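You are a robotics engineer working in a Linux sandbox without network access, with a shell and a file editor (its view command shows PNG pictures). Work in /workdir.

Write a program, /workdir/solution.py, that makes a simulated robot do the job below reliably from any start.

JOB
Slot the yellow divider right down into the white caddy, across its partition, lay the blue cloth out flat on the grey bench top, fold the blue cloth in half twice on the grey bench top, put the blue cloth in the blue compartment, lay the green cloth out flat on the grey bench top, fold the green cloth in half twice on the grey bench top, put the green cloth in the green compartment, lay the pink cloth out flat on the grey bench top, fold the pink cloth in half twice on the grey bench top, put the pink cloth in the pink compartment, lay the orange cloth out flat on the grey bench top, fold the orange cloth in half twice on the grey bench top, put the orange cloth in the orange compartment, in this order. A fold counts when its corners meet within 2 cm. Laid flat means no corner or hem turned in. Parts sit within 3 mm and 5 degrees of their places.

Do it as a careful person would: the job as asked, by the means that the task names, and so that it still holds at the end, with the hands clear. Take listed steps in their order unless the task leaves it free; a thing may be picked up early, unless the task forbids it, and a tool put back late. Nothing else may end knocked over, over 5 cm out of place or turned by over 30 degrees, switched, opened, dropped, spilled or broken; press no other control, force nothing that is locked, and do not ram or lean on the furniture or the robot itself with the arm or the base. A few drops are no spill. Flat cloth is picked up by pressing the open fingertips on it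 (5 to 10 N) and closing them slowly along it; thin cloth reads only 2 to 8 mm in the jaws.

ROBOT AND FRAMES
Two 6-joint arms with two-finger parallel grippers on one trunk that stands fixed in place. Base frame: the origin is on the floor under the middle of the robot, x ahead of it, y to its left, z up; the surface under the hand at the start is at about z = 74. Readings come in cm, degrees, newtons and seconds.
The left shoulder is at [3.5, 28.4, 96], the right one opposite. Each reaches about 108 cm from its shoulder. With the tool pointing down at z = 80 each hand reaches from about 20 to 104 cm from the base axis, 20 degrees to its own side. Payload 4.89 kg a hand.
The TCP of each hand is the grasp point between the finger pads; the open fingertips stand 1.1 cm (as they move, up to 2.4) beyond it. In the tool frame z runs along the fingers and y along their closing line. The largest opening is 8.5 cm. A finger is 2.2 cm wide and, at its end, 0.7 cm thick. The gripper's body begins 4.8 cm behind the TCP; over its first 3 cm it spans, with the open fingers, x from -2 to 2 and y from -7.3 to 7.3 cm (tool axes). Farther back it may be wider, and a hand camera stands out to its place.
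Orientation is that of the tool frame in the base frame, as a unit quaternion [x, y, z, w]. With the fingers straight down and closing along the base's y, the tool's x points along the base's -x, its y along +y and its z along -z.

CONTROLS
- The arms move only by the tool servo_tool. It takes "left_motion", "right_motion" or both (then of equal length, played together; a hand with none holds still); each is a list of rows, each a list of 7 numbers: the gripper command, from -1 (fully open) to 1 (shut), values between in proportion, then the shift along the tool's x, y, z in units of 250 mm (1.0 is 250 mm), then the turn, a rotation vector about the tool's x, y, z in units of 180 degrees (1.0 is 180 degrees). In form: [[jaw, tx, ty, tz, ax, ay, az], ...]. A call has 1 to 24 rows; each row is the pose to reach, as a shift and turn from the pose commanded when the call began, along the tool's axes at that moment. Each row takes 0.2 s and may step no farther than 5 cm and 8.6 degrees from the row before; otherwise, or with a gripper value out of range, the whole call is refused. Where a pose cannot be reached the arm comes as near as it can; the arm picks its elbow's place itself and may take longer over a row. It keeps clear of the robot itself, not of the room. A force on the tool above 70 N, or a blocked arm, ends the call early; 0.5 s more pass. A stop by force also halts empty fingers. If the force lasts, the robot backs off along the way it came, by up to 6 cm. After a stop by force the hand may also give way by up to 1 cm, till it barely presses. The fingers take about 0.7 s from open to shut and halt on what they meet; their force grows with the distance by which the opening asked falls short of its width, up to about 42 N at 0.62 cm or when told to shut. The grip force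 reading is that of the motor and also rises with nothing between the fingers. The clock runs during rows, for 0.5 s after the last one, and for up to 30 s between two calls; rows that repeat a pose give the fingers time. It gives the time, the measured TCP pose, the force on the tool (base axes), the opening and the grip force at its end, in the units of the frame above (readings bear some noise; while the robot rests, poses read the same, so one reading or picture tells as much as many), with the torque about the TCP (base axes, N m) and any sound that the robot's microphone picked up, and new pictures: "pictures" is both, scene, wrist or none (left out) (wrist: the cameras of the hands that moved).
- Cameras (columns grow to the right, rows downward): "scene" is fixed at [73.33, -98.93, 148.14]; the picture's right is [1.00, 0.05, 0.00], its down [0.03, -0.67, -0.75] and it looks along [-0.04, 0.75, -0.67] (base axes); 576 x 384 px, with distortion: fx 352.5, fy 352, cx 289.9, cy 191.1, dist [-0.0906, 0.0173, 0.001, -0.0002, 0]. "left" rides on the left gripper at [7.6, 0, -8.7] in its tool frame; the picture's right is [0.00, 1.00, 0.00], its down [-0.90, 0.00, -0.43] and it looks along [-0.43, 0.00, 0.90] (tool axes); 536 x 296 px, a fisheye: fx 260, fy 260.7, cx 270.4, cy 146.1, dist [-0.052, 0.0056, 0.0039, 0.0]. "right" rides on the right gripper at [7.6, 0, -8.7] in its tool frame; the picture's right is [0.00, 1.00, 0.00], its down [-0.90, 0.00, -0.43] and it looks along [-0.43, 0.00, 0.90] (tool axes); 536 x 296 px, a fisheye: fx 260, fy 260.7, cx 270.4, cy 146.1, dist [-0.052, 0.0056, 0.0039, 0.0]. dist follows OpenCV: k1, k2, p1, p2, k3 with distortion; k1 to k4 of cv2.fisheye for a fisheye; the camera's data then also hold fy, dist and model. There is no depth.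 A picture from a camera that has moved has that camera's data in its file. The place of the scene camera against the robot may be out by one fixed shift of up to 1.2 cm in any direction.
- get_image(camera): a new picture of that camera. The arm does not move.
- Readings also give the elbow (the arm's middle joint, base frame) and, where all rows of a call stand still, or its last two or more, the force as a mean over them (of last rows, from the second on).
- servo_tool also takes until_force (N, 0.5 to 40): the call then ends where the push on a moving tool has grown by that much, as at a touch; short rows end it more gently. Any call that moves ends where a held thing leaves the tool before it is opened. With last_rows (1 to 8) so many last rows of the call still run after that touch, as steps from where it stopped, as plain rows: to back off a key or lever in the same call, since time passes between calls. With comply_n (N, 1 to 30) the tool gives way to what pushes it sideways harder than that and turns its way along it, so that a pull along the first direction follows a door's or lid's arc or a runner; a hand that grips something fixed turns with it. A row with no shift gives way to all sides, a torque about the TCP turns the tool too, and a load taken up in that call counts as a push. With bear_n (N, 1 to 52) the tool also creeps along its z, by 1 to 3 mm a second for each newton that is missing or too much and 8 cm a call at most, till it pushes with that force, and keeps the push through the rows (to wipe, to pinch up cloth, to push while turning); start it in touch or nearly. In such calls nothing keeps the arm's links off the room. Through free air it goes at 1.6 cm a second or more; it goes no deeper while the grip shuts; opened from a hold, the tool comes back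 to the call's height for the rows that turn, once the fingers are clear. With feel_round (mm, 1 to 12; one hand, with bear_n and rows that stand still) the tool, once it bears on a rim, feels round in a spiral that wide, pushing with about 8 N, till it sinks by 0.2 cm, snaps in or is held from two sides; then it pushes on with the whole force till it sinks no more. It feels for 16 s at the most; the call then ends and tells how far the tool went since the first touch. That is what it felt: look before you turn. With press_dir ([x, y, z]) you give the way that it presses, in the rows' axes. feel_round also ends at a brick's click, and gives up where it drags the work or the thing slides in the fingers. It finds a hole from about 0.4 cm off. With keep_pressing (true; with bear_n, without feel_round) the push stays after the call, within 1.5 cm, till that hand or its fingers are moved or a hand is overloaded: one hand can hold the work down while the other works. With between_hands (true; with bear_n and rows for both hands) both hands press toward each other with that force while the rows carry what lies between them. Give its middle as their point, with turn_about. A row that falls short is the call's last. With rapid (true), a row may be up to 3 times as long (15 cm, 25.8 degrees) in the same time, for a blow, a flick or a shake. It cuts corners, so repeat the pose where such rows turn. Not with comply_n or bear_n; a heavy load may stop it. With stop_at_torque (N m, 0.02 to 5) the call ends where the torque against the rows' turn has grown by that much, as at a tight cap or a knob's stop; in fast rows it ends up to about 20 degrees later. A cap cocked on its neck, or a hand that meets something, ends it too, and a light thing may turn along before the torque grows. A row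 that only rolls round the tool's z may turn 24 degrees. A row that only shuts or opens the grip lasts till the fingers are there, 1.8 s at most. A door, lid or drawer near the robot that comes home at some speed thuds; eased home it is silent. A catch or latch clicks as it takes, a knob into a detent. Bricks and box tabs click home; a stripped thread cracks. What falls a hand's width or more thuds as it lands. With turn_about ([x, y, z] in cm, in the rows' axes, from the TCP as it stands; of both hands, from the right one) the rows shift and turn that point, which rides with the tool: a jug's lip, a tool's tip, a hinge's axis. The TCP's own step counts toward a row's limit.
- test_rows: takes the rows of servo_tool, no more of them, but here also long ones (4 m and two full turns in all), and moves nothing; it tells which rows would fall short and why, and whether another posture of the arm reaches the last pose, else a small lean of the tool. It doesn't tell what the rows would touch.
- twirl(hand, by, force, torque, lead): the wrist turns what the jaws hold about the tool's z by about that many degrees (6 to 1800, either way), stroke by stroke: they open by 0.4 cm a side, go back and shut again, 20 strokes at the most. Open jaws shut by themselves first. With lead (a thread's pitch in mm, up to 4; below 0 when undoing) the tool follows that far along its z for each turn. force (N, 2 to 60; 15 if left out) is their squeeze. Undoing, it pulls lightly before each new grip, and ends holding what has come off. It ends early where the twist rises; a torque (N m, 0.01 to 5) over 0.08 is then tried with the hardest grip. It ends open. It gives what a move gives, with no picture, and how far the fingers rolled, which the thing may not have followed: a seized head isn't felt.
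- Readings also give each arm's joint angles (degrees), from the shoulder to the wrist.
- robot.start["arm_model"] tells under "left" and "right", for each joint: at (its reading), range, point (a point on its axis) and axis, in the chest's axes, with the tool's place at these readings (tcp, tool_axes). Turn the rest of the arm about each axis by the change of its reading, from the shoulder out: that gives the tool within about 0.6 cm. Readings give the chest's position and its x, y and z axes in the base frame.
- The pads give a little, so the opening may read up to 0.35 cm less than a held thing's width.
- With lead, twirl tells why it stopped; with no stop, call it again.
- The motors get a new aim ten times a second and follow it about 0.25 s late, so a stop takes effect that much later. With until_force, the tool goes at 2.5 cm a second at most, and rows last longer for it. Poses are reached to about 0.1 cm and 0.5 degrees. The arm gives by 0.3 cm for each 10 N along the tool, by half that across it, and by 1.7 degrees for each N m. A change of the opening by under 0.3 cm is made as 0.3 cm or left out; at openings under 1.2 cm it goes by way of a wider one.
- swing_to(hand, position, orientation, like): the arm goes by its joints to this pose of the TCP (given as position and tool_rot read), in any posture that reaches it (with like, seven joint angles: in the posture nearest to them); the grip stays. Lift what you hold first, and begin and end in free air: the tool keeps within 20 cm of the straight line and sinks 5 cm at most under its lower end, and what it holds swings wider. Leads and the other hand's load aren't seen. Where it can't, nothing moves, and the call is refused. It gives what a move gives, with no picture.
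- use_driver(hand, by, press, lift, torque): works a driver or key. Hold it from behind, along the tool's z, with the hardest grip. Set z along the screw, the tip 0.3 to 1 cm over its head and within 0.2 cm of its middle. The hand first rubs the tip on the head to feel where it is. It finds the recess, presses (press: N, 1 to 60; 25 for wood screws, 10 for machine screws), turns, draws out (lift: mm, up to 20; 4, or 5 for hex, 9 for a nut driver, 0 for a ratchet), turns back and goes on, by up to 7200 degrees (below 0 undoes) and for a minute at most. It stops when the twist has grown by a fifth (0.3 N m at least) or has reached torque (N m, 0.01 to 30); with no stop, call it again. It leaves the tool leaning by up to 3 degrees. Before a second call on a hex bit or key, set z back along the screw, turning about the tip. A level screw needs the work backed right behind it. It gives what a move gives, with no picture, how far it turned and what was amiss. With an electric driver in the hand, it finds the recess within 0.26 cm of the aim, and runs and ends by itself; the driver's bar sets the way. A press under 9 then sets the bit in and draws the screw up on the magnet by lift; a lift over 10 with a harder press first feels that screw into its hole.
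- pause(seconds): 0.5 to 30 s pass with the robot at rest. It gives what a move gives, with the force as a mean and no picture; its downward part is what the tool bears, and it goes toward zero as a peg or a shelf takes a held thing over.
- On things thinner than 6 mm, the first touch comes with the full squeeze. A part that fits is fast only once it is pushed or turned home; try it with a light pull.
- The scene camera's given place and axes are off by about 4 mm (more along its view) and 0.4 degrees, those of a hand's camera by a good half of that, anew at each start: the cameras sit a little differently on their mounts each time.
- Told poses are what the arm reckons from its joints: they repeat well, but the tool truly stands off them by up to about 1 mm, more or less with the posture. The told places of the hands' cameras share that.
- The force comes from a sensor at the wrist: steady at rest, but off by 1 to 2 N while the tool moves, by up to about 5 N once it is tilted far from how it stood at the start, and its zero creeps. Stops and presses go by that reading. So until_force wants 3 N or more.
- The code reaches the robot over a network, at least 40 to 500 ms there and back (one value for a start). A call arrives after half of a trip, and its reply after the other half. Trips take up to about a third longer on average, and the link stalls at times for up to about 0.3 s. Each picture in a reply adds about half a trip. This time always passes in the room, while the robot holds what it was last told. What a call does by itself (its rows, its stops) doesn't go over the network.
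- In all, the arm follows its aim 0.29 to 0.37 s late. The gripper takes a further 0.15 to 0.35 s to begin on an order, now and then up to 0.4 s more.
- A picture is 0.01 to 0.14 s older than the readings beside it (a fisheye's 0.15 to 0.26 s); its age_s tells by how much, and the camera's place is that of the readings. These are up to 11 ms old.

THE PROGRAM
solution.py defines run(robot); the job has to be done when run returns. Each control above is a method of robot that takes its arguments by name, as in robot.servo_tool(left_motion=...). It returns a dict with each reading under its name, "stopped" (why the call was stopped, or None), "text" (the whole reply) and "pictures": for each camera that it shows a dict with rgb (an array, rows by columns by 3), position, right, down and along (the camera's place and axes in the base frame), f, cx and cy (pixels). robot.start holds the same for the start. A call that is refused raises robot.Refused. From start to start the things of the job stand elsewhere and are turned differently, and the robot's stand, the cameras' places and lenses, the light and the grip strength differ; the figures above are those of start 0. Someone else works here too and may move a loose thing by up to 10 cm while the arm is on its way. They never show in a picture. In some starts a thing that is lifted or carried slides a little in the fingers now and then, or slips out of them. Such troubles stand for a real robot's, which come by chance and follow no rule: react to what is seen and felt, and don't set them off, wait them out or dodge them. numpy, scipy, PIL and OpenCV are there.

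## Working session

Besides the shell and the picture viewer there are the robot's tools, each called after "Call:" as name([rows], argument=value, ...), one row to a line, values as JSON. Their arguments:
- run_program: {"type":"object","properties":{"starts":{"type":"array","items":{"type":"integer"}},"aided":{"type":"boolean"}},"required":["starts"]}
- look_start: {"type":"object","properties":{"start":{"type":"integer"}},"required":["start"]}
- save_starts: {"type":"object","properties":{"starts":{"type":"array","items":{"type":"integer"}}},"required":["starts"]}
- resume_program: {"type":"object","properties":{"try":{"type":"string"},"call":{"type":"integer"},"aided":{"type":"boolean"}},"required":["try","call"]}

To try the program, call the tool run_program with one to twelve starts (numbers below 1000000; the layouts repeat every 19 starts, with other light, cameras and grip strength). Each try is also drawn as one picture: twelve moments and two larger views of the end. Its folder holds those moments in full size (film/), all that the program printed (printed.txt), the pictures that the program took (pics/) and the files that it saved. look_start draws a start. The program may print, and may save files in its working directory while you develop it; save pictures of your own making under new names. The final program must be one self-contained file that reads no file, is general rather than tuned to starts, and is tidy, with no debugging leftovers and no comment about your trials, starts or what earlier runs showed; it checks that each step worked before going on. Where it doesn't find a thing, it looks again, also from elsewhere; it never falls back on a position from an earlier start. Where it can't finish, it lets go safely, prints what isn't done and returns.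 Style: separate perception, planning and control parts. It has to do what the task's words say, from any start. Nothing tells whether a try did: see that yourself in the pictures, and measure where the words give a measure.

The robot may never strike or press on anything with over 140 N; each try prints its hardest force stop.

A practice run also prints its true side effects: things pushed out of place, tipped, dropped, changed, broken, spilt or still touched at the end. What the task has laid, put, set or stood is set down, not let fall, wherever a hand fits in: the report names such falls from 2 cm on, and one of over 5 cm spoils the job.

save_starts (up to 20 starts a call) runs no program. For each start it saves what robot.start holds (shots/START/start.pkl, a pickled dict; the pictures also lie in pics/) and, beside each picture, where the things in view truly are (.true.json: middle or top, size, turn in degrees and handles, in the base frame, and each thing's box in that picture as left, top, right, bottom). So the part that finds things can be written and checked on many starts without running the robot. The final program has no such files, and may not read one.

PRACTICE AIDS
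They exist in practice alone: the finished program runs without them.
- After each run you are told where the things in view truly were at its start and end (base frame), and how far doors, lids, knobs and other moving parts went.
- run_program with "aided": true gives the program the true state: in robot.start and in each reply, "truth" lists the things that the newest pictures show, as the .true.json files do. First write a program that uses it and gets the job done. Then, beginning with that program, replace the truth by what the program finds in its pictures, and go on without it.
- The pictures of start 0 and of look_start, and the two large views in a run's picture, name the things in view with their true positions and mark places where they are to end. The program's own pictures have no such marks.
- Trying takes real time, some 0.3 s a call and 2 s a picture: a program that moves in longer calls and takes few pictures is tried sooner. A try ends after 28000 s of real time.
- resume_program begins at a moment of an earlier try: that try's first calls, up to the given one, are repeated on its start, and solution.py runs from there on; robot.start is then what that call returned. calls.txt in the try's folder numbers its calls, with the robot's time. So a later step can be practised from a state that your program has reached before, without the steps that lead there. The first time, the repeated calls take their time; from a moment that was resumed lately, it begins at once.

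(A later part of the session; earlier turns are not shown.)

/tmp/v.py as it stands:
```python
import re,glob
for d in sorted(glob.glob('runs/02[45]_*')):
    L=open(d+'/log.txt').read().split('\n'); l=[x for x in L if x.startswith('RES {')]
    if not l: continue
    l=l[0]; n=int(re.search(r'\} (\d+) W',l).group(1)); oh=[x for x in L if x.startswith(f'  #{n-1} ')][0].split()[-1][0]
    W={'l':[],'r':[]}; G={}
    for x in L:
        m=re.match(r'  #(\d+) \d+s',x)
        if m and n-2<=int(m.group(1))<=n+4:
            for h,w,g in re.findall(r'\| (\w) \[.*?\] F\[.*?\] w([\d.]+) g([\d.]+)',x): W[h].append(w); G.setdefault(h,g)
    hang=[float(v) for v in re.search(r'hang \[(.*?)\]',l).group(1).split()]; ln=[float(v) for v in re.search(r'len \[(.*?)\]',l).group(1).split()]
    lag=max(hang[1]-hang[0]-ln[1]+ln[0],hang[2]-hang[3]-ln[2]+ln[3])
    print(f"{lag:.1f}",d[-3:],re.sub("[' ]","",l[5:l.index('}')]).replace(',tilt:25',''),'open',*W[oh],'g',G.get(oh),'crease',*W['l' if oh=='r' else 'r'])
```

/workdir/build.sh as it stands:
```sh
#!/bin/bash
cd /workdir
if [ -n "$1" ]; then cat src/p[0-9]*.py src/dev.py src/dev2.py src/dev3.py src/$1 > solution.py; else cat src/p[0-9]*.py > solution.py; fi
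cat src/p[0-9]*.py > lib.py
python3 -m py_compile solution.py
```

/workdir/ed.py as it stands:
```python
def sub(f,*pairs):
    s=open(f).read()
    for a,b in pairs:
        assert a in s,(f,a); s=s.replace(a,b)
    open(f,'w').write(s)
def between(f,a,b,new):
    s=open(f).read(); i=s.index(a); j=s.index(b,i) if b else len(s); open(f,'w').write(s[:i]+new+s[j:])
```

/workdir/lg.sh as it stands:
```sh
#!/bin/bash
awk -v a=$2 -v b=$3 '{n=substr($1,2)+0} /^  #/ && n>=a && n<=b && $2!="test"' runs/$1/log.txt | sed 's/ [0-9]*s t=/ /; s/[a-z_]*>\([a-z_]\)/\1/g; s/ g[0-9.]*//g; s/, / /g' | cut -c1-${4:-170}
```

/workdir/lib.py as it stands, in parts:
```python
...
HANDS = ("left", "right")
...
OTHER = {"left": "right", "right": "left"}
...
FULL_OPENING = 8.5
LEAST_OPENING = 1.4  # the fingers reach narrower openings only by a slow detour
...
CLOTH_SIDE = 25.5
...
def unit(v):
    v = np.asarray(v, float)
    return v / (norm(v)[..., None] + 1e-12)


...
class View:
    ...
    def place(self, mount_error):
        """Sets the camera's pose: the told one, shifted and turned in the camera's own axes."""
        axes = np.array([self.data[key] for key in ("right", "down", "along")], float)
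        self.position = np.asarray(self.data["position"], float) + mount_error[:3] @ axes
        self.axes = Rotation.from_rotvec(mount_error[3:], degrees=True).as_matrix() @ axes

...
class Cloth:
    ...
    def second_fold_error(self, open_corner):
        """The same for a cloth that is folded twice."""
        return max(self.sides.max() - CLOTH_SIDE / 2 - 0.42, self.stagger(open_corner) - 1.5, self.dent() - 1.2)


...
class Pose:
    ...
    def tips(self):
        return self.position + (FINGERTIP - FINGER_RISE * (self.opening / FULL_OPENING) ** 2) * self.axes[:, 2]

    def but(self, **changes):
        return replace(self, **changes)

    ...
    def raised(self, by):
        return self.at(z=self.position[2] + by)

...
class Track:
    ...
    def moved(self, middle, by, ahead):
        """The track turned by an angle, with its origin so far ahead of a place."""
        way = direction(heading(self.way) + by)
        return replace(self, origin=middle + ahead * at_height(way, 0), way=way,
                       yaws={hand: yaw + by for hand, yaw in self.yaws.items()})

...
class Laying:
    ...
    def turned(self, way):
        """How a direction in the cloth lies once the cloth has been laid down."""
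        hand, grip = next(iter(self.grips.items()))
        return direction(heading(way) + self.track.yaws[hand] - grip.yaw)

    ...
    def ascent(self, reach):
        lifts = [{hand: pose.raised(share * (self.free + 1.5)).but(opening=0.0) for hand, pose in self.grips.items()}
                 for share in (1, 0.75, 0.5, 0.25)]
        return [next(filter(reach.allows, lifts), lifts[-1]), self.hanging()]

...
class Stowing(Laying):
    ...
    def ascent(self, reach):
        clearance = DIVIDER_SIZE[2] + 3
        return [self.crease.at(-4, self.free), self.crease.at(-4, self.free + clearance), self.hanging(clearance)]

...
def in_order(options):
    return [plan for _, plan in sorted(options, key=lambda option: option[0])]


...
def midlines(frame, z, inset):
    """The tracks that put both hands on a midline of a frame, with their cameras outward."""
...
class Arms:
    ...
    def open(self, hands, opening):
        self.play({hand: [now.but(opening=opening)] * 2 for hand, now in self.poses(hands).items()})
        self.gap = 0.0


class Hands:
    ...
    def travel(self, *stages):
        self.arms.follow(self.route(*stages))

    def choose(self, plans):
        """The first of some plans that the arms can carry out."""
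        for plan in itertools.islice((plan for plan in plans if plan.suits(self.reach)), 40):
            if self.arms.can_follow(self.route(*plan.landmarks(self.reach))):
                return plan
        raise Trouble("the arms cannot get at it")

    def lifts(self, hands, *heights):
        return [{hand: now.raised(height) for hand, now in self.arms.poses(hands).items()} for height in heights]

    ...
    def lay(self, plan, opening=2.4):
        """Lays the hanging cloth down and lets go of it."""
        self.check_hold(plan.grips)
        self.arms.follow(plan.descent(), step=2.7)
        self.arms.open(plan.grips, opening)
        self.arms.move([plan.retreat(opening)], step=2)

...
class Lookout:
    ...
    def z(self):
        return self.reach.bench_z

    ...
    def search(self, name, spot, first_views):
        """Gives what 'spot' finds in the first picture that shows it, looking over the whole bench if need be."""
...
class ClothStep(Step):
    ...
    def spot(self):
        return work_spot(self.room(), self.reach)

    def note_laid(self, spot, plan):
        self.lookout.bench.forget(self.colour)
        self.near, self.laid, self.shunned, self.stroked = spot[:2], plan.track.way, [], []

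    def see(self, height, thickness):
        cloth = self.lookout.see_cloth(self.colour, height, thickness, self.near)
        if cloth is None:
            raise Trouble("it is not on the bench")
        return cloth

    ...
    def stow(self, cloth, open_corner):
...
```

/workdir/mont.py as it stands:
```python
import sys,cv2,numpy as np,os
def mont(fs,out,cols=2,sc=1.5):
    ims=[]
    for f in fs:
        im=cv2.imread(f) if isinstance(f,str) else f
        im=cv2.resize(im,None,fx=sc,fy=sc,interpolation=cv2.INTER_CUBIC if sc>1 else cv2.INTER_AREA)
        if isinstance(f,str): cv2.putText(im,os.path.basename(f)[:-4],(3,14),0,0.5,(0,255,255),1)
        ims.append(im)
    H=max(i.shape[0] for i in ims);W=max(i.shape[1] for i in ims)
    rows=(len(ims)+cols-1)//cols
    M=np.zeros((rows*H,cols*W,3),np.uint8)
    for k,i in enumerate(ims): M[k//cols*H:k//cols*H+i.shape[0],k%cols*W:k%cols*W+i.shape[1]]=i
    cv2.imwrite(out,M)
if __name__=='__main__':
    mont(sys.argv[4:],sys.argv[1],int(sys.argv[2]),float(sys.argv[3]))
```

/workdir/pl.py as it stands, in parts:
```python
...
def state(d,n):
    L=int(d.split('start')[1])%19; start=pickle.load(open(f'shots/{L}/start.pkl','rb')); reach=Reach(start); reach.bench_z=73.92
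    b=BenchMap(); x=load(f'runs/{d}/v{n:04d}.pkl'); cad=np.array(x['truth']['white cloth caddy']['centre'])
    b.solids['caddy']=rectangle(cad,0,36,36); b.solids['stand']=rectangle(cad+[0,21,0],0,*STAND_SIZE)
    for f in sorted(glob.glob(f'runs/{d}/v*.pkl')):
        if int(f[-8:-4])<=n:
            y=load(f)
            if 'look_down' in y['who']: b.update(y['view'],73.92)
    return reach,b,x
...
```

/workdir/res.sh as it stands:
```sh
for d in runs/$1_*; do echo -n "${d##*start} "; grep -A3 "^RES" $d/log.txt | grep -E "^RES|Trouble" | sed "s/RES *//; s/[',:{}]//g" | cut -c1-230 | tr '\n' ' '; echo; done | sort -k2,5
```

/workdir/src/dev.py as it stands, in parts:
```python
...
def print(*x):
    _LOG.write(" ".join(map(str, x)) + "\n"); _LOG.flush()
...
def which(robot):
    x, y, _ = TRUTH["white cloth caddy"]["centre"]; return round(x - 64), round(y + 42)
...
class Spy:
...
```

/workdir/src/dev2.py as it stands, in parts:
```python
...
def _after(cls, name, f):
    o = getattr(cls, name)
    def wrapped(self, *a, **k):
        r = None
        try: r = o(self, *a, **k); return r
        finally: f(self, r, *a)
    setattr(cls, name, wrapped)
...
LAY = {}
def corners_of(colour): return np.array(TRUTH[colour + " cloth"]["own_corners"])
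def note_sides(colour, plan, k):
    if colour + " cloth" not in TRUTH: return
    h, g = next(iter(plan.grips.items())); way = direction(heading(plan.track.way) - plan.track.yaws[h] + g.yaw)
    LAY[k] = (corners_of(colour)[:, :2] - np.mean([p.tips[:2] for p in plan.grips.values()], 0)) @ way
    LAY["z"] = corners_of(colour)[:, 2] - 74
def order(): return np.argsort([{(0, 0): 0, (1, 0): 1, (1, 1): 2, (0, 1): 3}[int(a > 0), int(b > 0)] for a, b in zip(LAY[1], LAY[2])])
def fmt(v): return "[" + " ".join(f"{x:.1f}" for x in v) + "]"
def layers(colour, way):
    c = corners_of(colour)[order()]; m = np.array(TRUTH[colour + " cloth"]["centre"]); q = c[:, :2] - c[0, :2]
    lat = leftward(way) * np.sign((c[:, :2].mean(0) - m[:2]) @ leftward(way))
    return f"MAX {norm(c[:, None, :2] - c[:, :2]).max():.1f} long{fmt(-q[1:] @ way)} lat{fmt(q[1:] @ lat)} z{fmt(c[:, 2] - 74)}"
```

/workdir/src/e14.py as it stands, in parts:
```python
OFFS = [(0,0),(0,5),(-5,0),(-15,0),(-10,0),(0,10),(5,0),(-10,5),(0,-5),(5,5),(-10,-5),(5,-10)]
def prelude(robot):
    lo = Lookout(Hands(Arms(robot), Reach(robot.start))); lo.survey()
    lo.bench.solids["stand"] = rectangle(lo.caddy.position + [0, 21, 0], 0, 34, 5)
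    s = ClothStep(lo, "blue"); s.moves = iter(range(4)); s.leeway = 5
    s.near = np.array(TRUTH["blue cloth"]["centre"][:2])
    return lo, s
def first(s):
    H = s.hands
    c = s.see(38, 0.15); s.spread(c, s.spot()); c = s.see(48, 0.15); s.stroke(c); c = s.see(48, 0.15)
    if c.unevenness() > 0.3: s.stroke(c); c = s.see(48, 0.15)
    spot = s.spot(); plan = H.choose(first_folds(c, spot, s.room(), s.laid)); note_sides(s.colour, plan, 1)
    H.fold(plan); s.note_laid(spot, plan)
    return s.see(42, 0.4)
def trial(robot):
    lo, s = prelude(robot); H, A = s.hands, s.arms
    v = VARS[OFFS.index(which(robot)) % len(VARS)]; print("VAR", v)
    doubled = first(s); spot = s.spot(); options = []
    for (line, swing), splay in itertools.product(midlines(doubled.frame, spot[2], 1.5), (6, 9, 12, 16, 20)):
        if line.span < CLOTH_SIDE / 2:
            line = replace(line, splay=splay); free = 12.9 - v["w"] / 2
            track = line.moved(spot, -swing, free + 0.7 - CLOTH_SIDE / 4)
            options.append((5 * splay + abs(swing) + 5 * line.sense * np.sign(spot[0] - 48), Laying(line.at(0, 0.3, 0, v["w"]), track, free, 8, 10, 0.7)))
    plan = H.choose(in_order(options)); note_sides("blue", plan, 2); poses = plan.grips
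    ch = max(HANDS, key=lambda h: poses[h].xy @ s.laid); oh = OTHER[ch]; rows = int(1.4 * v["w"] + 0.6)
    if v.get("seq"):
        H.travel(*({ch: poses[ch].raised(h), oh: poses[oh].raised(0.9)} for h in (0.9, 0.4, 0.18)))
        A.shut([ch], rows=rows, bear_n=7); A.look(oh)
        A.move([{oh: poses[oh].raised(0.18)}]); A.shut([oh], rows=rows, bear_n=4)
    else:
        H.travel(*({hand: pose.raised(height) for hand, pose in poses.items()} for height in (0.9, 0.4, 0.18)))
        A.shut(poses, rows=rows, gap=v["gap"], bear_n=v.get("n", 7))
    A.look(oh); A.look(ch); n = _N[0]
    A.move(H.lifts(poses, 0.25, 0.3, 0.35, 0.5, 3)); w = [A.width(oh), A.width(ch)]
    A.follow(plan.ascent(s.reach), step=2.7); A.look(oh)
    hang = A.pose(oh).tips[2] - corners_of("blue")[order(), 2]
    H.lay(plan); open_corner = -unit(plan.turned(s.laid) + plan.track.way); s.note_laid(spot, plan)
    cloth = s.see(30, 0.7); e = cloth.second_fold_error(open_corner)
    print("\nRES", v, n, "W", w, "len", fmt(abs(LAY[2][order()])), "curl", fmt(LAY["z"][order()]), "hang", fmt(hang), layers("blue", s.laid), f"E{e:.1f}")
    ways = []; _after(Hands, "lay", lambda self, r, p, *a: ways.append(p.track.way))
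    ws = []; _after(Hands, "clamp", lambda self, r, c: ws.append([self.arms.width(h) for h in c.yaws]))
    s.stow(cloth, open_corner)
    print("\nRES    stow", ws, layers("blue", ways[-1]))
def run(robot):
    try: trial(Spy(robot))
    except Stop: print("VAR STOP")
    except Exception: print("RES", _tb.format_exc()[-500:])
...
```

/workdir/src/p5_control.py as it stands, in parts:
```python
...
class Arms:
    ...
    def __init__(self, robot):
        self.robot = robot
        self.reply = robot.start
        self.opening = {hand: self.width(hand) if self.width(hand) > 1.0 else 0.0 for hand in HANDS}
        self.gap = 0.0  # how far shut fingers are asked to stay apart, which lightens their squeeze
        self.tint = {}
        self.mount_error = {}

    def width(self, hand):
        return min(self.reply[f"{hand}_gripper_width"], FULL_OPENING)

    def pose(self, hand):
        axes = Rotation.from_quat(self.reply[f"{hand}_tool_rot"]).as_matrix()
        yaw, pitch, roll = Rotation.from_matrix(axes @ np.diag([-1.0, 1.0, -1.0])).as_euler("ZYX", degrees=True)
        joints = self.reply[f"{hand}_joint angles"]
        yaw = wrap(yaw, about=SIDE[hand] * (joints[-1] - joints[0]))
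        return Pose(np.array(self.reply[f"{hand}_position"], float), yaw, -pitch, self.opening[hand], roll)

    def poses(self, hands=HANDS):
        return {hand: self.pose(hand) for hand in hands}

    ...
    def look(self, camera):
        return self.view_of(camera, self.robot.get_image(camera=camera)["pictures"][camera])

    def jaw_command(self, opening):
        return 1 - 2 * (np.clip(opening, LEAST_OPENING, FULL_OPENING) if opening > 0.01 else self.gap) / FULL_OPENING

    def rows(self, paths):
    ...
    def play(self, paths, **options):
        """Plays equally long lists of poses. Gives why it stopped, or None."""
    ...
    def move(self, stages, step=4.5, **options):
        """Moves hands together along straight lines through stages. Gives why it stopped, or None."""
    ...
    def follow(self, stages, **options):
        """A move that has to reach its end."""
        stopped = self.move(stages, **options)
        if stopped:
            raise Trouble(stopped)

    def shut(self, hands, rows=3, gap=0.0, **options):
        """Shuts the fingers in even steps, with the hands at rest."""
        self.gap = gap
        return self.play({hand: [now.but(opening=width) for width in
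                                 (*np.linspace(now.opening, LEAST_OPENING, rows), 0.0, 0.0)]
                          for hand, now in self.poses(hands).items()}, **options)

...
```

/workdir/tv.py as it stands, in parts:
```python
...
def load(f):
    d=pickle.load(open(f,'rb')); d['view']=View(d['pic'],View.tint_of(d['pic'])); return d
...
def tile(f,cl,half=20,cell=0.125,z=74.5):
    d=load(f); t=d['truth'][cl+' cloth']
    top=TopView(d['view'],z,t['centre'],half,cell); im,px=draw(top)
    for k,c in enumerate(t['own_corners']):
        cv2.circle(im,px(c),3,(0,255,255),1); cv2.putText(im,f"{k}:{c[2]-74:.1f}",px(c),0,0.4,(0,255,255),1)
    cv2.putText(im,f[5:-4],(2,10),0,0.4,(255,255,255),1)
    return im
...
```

```bash
cd /workdir && ./res.sh 026 | sed 's/w 5.3 //'; cp /tmp/v.py ws.py; sed -i "s#'runs/02\[45\]_\*'#f'runs/{sys.argv[1]}_*'#; 1s/.*/import re,glob,sys/" ws.py; python3 ws.py 026 | sort -n; ./lg.sh 026_start228 44 52 220
```

```text
229 gap 0.3 48 W [0.57 0.57] len [12.8 12.9 12.5 12.5] curl [0.4 0.1 0.9 1.2] hang [10.2 10.5 10.3 10.0] MAX 1.5 long[-0.1 -0.7 -1.4] lat[0.6 -0.0 0.5] z[0.9 0.4 0.3 0.3] E-0.4 stow [[0.36]] MAX 1.1 long[-0.2 -0.4 -0.4] lat[1.1 0.8 0.7] z[1.8 1.2 0.9 0.8] 
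231 gap 0.3 51 W [0.32 0.92] len [12.2 13.4 12.1 12.4] curl [1.5 0.1 1.0 1.1] hang [9.6 12.7 10.1 9.8] MAX 4.2 long[3.0 -0.2 -1.1] lat[-1.2 -1.3 -0.5] z[1.8 0.1 0.1 0.1] E1.9 stow [[0.36]] MAX 3.1 long[3.0 -0.1 0.0] lat[-0.8 -0.5 -0.3] z[2.4 0.5 0.7 0.5] 
234 gap 0.3 48 W [0.47 0.43] len [12.8 12.9 12.7 12.2] curl [0.2 0.1 0.8 0.7] hang [10.3 10.6 11.0 9.9] MAX 2.6 long[-0.0 -1.0 -1.9] lat[0.6 -1.8 0.4] z[0.6 0.2 0.1 0.2] E-0.3 stow [[0.31]] MAX 1.3 long[0.2 0.1 -1.0] lat[0.7 -0.1 0.5] z[1.5 1.3 0.5 0.7] 
228 gap 0.5 48 W [0.44 0.48] len [12.1 12.9 12.6 12.8] curl [0.8 0.1 0.7 0.9] hang [9.8 12.7 10.4 10.4] MAX 3.9 long[2.4 -0.3 -0.8] lat[-1.8 0.1 0.5] z[1.3 0.1 0.4 0.3] E1.9 stow [[0.55]] MAX 3.5 long[1.9 -1.0 -1.0] lat[-0.5 1.5 1.5] z[1.9 1.2 1.0 0.8] 
230 gap 0.5 52 W [0.43 0.49] len [12.4 13.4 12.2 12.4] curl [1.9 0.1 0.8 1.0] hang [9.8 12.6 10.3 10.0] MAX 3.1 long[1.6 -0.1 -0.6] lat[-1.2 0.8 1.0] z[2.8 0.8 0.3 0.4] E1.4 stow [[0.32]] MAX 3.8 long[2.2 -0.2 -0.4] lat[-0.3 2.3 2.5] z[3.1 1.8 0.6 0.5] 
232 gap 0.5 47 W [0.44 0.52] len [12.4 13.1 12.4 12.7] curl [1.1 0.1 0.7 0.9] hang [9.9 12.8 10.4 10.3] MAX 4.0 long[2.3 -0.4 -0.8] lat[-1.9 0.0 0.6] z[1.4 0.7 0.1 0.1] E1.7 stow [[0.33]] MAX 3.7 long[1.4 -1.2 -1.1] lat[-1.1 1.3 1.6] z[2.1 1.4 0.7 0.5] 
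0.3 229 w:5.3,gap:0.3 open 0.57 0.57 0.57 0.57 g 6.4 crease 0.52 0.57 0.52 0.57
0.6 234 w:5.3,gap:0.3 open 0.47 0.47 0.47 0.47 g 6.1 crease 0.43 0.43 0.43 0.47
1.8 230 w:5.3,gap:0.5 open 0.43 0.43 0.43 0.43 g 4.2 crease 0.49 0.49 0.49 0.49
1.9 231 w:5.3,gap:0.3 open 0.32 0.32 0.32 0.32 g 43.4 crease 0.92 0.92 0.76 0.64
2.1 228 w:5.3,gap:0.5 open 0.44 0.44 0.39 0.44 g 6.6 crease 0.53 0.48 0.48 0.48
2.2 232 w:5.3,gap:0.5 open 0.44 0.44 0.44 0.44 g 8.0 crease 0.52 0.52 0.52 0.52
  #44 115.7 tfollow | l [58.99 14.87 77.02] F[1.2 0.6 -1.0] w5.31 | r [65.98 7.54 77.12] F[-0.1 0.6 0.1] w5.47
  #45 117.7 tfollow | l [58.84 14.71 76.48] F[0.1 0.4 -0.1] w5.36 | r [65.98 7.42 76.44] F[-0.2 0.6 0.3] w5.2
  #46 121.7 shut | l [58.84 14.7 76.83] F[0.41 -0.13 8.09] w0.44 | r [65.98 7.51 76.65] F[-0.91 0.48 7.85] w0.53
  #47 look left
  #48 look right
  #49 124.2 trial | l [58.8 14.69 79.38] F[0.0 -1.0 -0.3] w0.44 | r [65.94 7.46 79.28] F[-1.0 1.5 -0.3] w0.48
  #50 127.2 follow | l [77.31 11.16 89.15] F[-0.3 -0.1 -1.3] w0.39 | r [77.26 0.82 89.29] F[0.7 1.5 -0.6] w0.48
  #51 look left
  #52 130.8 lfollow | l [56.49 11.14 77.24] F[-0.3 0.1 0.3] w0.44 | r [56.45 0.91 77.25] F[-0.1 1.0 0.7] w0.48
```

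```bash
cd /workdir && cat > hang.py <<'EOF'
from tv import *
import re
for d in sorted(glob.glob(f'runs/{sys.argv[1]}_*')):
    l=[x for x in open(d+'/log.txt') if x.startswith('RES {')]
    if not l: continue
    l=l[0]; n=int(re.search(r'\} (\d+) W',l).group(1)); fs=sorted(glob.glob(d+'/v*.pkl')); i=fs.index(f'{d}/v{n:04d}.pkl')
    W=float(re.search(r'W \[([\d.]+)',l).group(1))
    h=pickle.load(open(fs[i+1],'rb')); C=np.array(h['truth']['blue cloth']['own_corners'])
    hang=np.array([float(v) for v in re.search(r'hang \[(.*?)\]',l).group(1).split()])
    if hang.max()>12 or 'seq' in l or '7.4' in l[:20]: continue
    o=min(([3,0,1,2],[2,1,0,3],[0,3,2,1],[1,2,3,0]),key=lambda o:np.std(C[o,2]+hang)); C=C[o]
    L=np.array(pickle.load(open(fs[i+2],'rb'))['truth']['blue cloth']['own_corners'])[o]
    out=unit(-np.array(h['pic']['along'])[:2]); way=np.array([np.sign(L[:,0].mean()-C[:,0].mean()),0]); c=np.array(h['pic']['position'])
    print(d[-3:],W,o,'hang',hang,'fwd',((C-c)[:,:2]@way).round(1),'lat',((C-c)[:,:2]@out+8).round(1),'|',l[l.index('MAX'):l.index(' z[')])
EOF
python3 hang.py '02[456]'
```

```text
192 0.47 [3, 0, 1, 2] hang [ 9.8 10.5 10.2  9.9] fwd [-1.   1.1  2.1  2.7] lat [ 0.6  0.5 -0.6 -0.2] | MAX 1.5 long[0.2 -0.6 -1.3] lat[0.3 -0.3 0.1]
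197 0.48 [3, 0, 1, 2] hang [ 9.6 10.6 10.3  9.9] fwd [-1.8 -0.   0.9  1.6] lat [ 0.2  0.5 -0.3  0.2] | MAX 1.5 long[0.4 -0.5 -1.1] lat[0.6 0.2 0.6]
199 0.52 [3, 0, 1, 2] hang [ 9.6 10.3 10.4 10.3] fwd [-2.2 -0.3  0.9  1. ] lat [1.2 1.7 0.5 1.3] | MAX 1.0 long[0.5 0.1 -0.2] lat[0.3 -0.6 -0.1]
208 0.47 [2, 1, 0, 3] hang [10.2 10.5 11.6 10.2] fwd [-0.8 -0.7  1.   1.5] lat [1.  0.4 0.3 0.8] | MAX 2.5 long[-0.2 -0.6 -2.5] lat[-0.1 -0.5 0.4]
210 0.41 [3, 0, 1, 2] hang [10.6 11.7 11.3 11. ] fwd [-1.2  1.1  2.5  2.7] lat [-0.6 -0.9 -1.1 -0.6] | MAX 0.8 long[0.7 0.5 0.0] lat[0.1 -0.1 0.4]
211 0.8 [3, 0, 1, 2] hang [10.1 11.9 11.6 11.1] fwd [-2.3  0.4  1.8  2.2] lat [-0.   0.3 -0.6 -0.7] | MAX 1.3 long[1.3 0.9 0.1] lat[0.3 -0.3 0.1]
212 0.92 [3, 0, 1, 2] hang [ 9.8 11.8 11.5 10.9] fwd [-2.4 -1.1  1.3  2. ] lat [ 0.2 -0.9 -2.  -1.5] | MAX 2.9 long[1.1 -0.3 -0.7] lat[-1.0 -2.9 -1.0]
213 0.32 [3, 0, 1, 2] hang [ 9.9 11.3 10.4  9.7] fwd [-0.9  1.   2.1  2.6] lat [ 0.6 -0.4 -0.9 -0.1] | MAX 2.3 long[1.2 -0.1 -1.0] lat[-0.9 -1.0 -0.2]
216 0.49 [3, 0, 1, 2] hang [11.3 11.9 11.5 10.9] fwd [-1.1  1.1  2.3  3.1] lat [-0.2  0.  -1.2 -1.4] | MAX 1.5 long[-0.0 -0.7 -1.4] lat[0.6 -0.2 0.1]
218 0.56 [3, 0, 1, 2] hang [10.1 10.5 10.4 10. ] fwd [-2.1 -0.2  1.3  2.2] lat [ 0.5  0.6 -0.3  0.2] | MAX 1.4 long[-0.1 -0.8 -1.4] lat[0.3 -0.4 0.3]
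222 0.49 [3, 0, 1, 2] hang [ 9.9 11.5 11.2 10.6] fwd [-2.7 -0.1  0.6  1.8] lat [ 0.5  0.7 -0.4 -0.2] | MAX 1.5 long[1.2 0.8 -0.3] lat[0.1 -1.1 -0.1]
226 0.41 [2, 1, 0, 3] hang [10.7 11.6 11.7 10.9] fwd [-1.6 -1.7  1.1  2.7] lat [ 0.  -0.9 -0.1 -0.6] | MAX 2.7 long[0.5 -0.0 -2.1] lat[-0.6 -0.1 -1.2]
229 0.57 [3, 0, 1, 2] hang [10.2 10.5 10.3 10. ] fwd [-1.7  0.   1.3  1.6] lat [0.5 1.1 0.1 0.6] | MAX 1.5 long[-0.1 -0.7 -1.4] lat[0.6 -0.0 0.5]
234 0.47 [3, 0, 1, 2] hang [10.3 10.6 11.   9.9] fwd [-1.  -0.2  1.1  1.5] lat [ 0.4  0.9 -0.6 -0. ] | MAX 2.6 long[-0.0 -1.0 -1.9] lat[0.6 -1.8 0.4]
```

```bash
cd /workdir
cat > /tmp/e.py <<'EOF'
from ed import *
sub('src/p5_control.py',
("""        self.gap = 0.0  # how far shut fingers are asked to stay apart, which lightens their squeeze
""",""),
("""        return 1 - 2 * (np.clip(opening, LEAST_OPENING, FULL_OPENING) if opening > 0.01 else self.gap) / FULL_OPENING
""","""        return 1 - 2 * np.clip(opening, LEAST_OPENING, FULL_OPENING) / FULL_OPENING if opening > 0.01 else 1.0
"""),("rows=3, gap=0.0, ","rows=3, "),("        self.gap = gap\n",""),("        self.gap = 0.0\n",""))
EOF
PYTHONPATH=. python3 /tmp/e.py
sed -n '1,/^    return s.see(42, 0.4)/p' src/e14.py > src/e15.py
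cat >> src/e15.py <<'EOF'
@dataclass(frozen=True)
class OverEdge(Laying):
    brink: float = 0.0
    def hanging(self, clearance=2.5): return self.track.at(self.brink - 4, self.free + clearance + 0.5)
    def descent(self):
        at = self.track.at
        return [at(self.brink - 4, 4), at(self.brink, 2.5), at(-1.5, 2.5, self.tilt), at(0, self.height, self.tilt)]
def trial(robot):
    lo, s = prelude(robot); H, A = s.hands, s.arms
    v = VARS[OFFS.index(which(robot)) % len(VARS)]; print("VAR", v); edge = 43 + which(robot)[0]
    doubled = first(s); spot = s.spot(); options = []; free = 7.7 if v.get("deep") else 10.25
    for (line, swing), splay in itertools.product(midlines(doubled.frame, spot[2], 1.4), (6, 9, 12, 16, 20)):
        if line.span < CLOTH_SIDE / 2 and line.sense == 1:
            line = replace(line, splay=splay)
            track = line.moved(spot, -swing, free + 0.7 - CLOTH_SIDE / 4)
            options.append((5 * splay + abs(swing), OverEdge(line.at(0, 0.3, 0, 5.3), track, free, 8, v["tilt"], 0.7, edge - track.origin[0])))
    plan = H.choose(in_order(options)); note_sides("blue", plan, 2); poses = plan.grips
    ch = max(HANDS, key=lambda h: poses[h].xy @ s.laid); oh = OTHER[ch]; hist = []
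    note = lambda tag: hist.append(f"{tag}{A.width(oh):.2f}/{A.width(ch):.2f}".replace("0.", "."))
    H.travel(*({hand: pose.raised(height) for hand, pose in poses.items()} for height in (0.9, 0.4, 0.18)))
    if v.get("deep"):
        A.play({h: [p.but(opening=w) for w in (*np.linspace(5.3, 1.4, 8), 1.4, 1.4)] for h, p in A.poses().items()}, bear_n=7); note("g")
        A.move(H.lifts(HANDS, 0.9)); A.open(HANDS, 6.4)
        A.move([{h: p.raised(z).but(opening=6.4) for h, p in poses.items()} for z in (0.3, 0.0)])
    A.shut(poses, rows=8, bear_n=7); low = A.poses(); note("p")
    A.look(oh); A.look(ch); n = _N[0]
    for k in range(5):
        A.move(H.lifts(poses, 0.1, 0.2, 0.3, 0.5, 0.8)); note("l")
        if v.get("deep") or k == 4 or 0.45 <= A.width(oh) <= 0.62 and 0.26 < A.width(ch) < 0.65: break
        A.open(HANDS, 2.0)
        A.move([{h: p.raised(0.02).but(opening=2.0) for h, p in low.items()}])
        if k % 2 == v["full"]:
            A.play({h: [p.but(opening=w) for w in (2.0, *np.linspace(2.0, 7.0, 8), 7.0, 7.0)] for h, p in A.poses().items()}, bear_n=7)
            A.move(H.lifts(HANDS, 1.2)); A.move([{h: p.raised(z) for h, p in poses.items()} for z in (1.2, 1.2, 0.9, 0.4, 0.18)])
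            A.shut(poses, rows=8, bear_n=7); note("P")
        else:
            A.shut(poses, rows=1); note("c")
    A.move(H.lifts(poses, 2.2)); w = [A.width(oh), A.width(ch)]
    A.follow(plan.ascent(s.reach), step=2.7); A.look(oh)
    hang = A.pose(oh).tips[2] - corners_of("blue")[order(), 2]
    H.lay(plan); open_corner = -unit(plan.turned(s.laid) + plan.track.way); s.note_laid(spot, plan)
    cloth = s.see(30, 0.7); e = cloth.second_fold_error(open_corner)
    print("\nRES", v, n, "W", w, "len", fmt(abs(LAY[2][order()])), "curl", fmt(LAY["z"][order()]), "hang", fmt(hang), layers("blue", s.laid), f"E{e:.1f}")
    print("RES  ", *hist, "top", round(TRUTH["blue cloth"]["top_z"] - 74, 1), "splay", plan.track.splay)
    if v.get("deep"): return
    ways = []; _after(Hands, "lay", lambda self, r, p, *a: ways.append(p.track.way))
    ws = []; _after(Hands, "clamp", lambda self, r, c: ws.append([self.arms.width(h) for h in c.yaws]))
    s.stow(cloth, open_corner)
    print("\nRES    stow", ws, layers("blue", ways[-1]))
def run(robot):
    try: trial(Spy(robot))
    except Stop: print("VAR STOP")
    except Exception: print("RES", _tb.format_exc()[-150:].replace("\n", " "))
VARS = [dict(tilt=15, full=0), dict(deep=1, tilt=0), dict(tilt=15, full=1), dict(tilt=15, full=0), dict(deep=1, tilt=25), dict(tilt=15, full=1)]
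EOF
./build.sh e15.py && for l in 0 1 3 18; do python3 mock.py $l; grep -E "RES|VAR" /tmp/mock/log.txt | cut -c1-150; done
```

```text
clock 178.3
VAR {'tilt': 15, 'full': 0}
RES {'tilt': 15, 'full': 0} 47 W [0.4, 0.4] len [12.6 12.7 12.6 12.7] curl [0.1 0.1 0.1 0.1] hang [13.3 13.3 13.3 13.3] MAX 18.0 long[-12.7 -12.7 0.0]
RES   p.40/.40 l.40/.40 P.40/.40 l.40/.40 c.40/.40 l.40/.40 P.40/.40 l.40/.40 c.40/.40 l.40/.40 top 1 splay 6
RES    stow [[0.4]] MAX 18.0 long[-12.7 -12.7 0.0] lat[0.0 12.7 12.7] z[0.1 0.1 0.1 0.1]
clock 122.8
VAR {'deep': 1, 'tilt': 0}
RES {'deep': 1, 'tilt': 0} 51 W [0.4, 0.4] len [12.6 12.6 12.7 12.6] curl [0.1 0.1 0.1 0.1] hang [10.7 10.7 10.7 10.7] MAX 17.9 long[12.7 12.7 0.0] la
RES   g1.40/1.40 p.40/.40 l.40/.40 top 1 splay 6
clock 176.5
VAR {'tilt': 15, 'full': 0}
RES {'tilt': 15, 'full': 0} 47 W [0.4, 0.4] len [12.6 12.7 12.6 12.6] curl [0.1 0.1 0.1 0.1] hang [13.3 13.3 13.3 13.3] MAX 18.0 long[-12.7 -12.7 0.0]
RES   p.40/.40 l.40/.40 P.40/.40 l.40/.40 c.40/.40 l.40/.40 P.40/.40 l.40/.40 c.40/.40 l.40/.40 top 1 splay 6
RES    stow [[0.4]] MAX 18.0 long[-12.7 -12.7 0.0] lat[0.0 12.7 12.7] z[0.1 0.1 0.1 0.1]
clock 196.9
VAR {'tilt': 15, 'full': 1}
RES {'tilt': 15, 'full': 1} 55 W [0.4, 0.4] len [12.6 12.6 12.6 12.6] curl [0.1 0.1 0.1 0.1] hang [13.3 13.3 13.3 13.3] MAX 18.0 long[12.7 12.7 0.0] l
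RES   p.40/.40 l.40/.40 c.40/.40 l.40/.40 P.40/.40 l.40/.40 c.40/.40 l.40/.40 P.40/.40 l.40/.40 top 1 splay 6
RES    stow [[0.4]] MAX 18.0 long[12.7 12.7 0.0] lat[-0.0 12.7 12.7] z[0.1 0.1 0.1 0.1]
```

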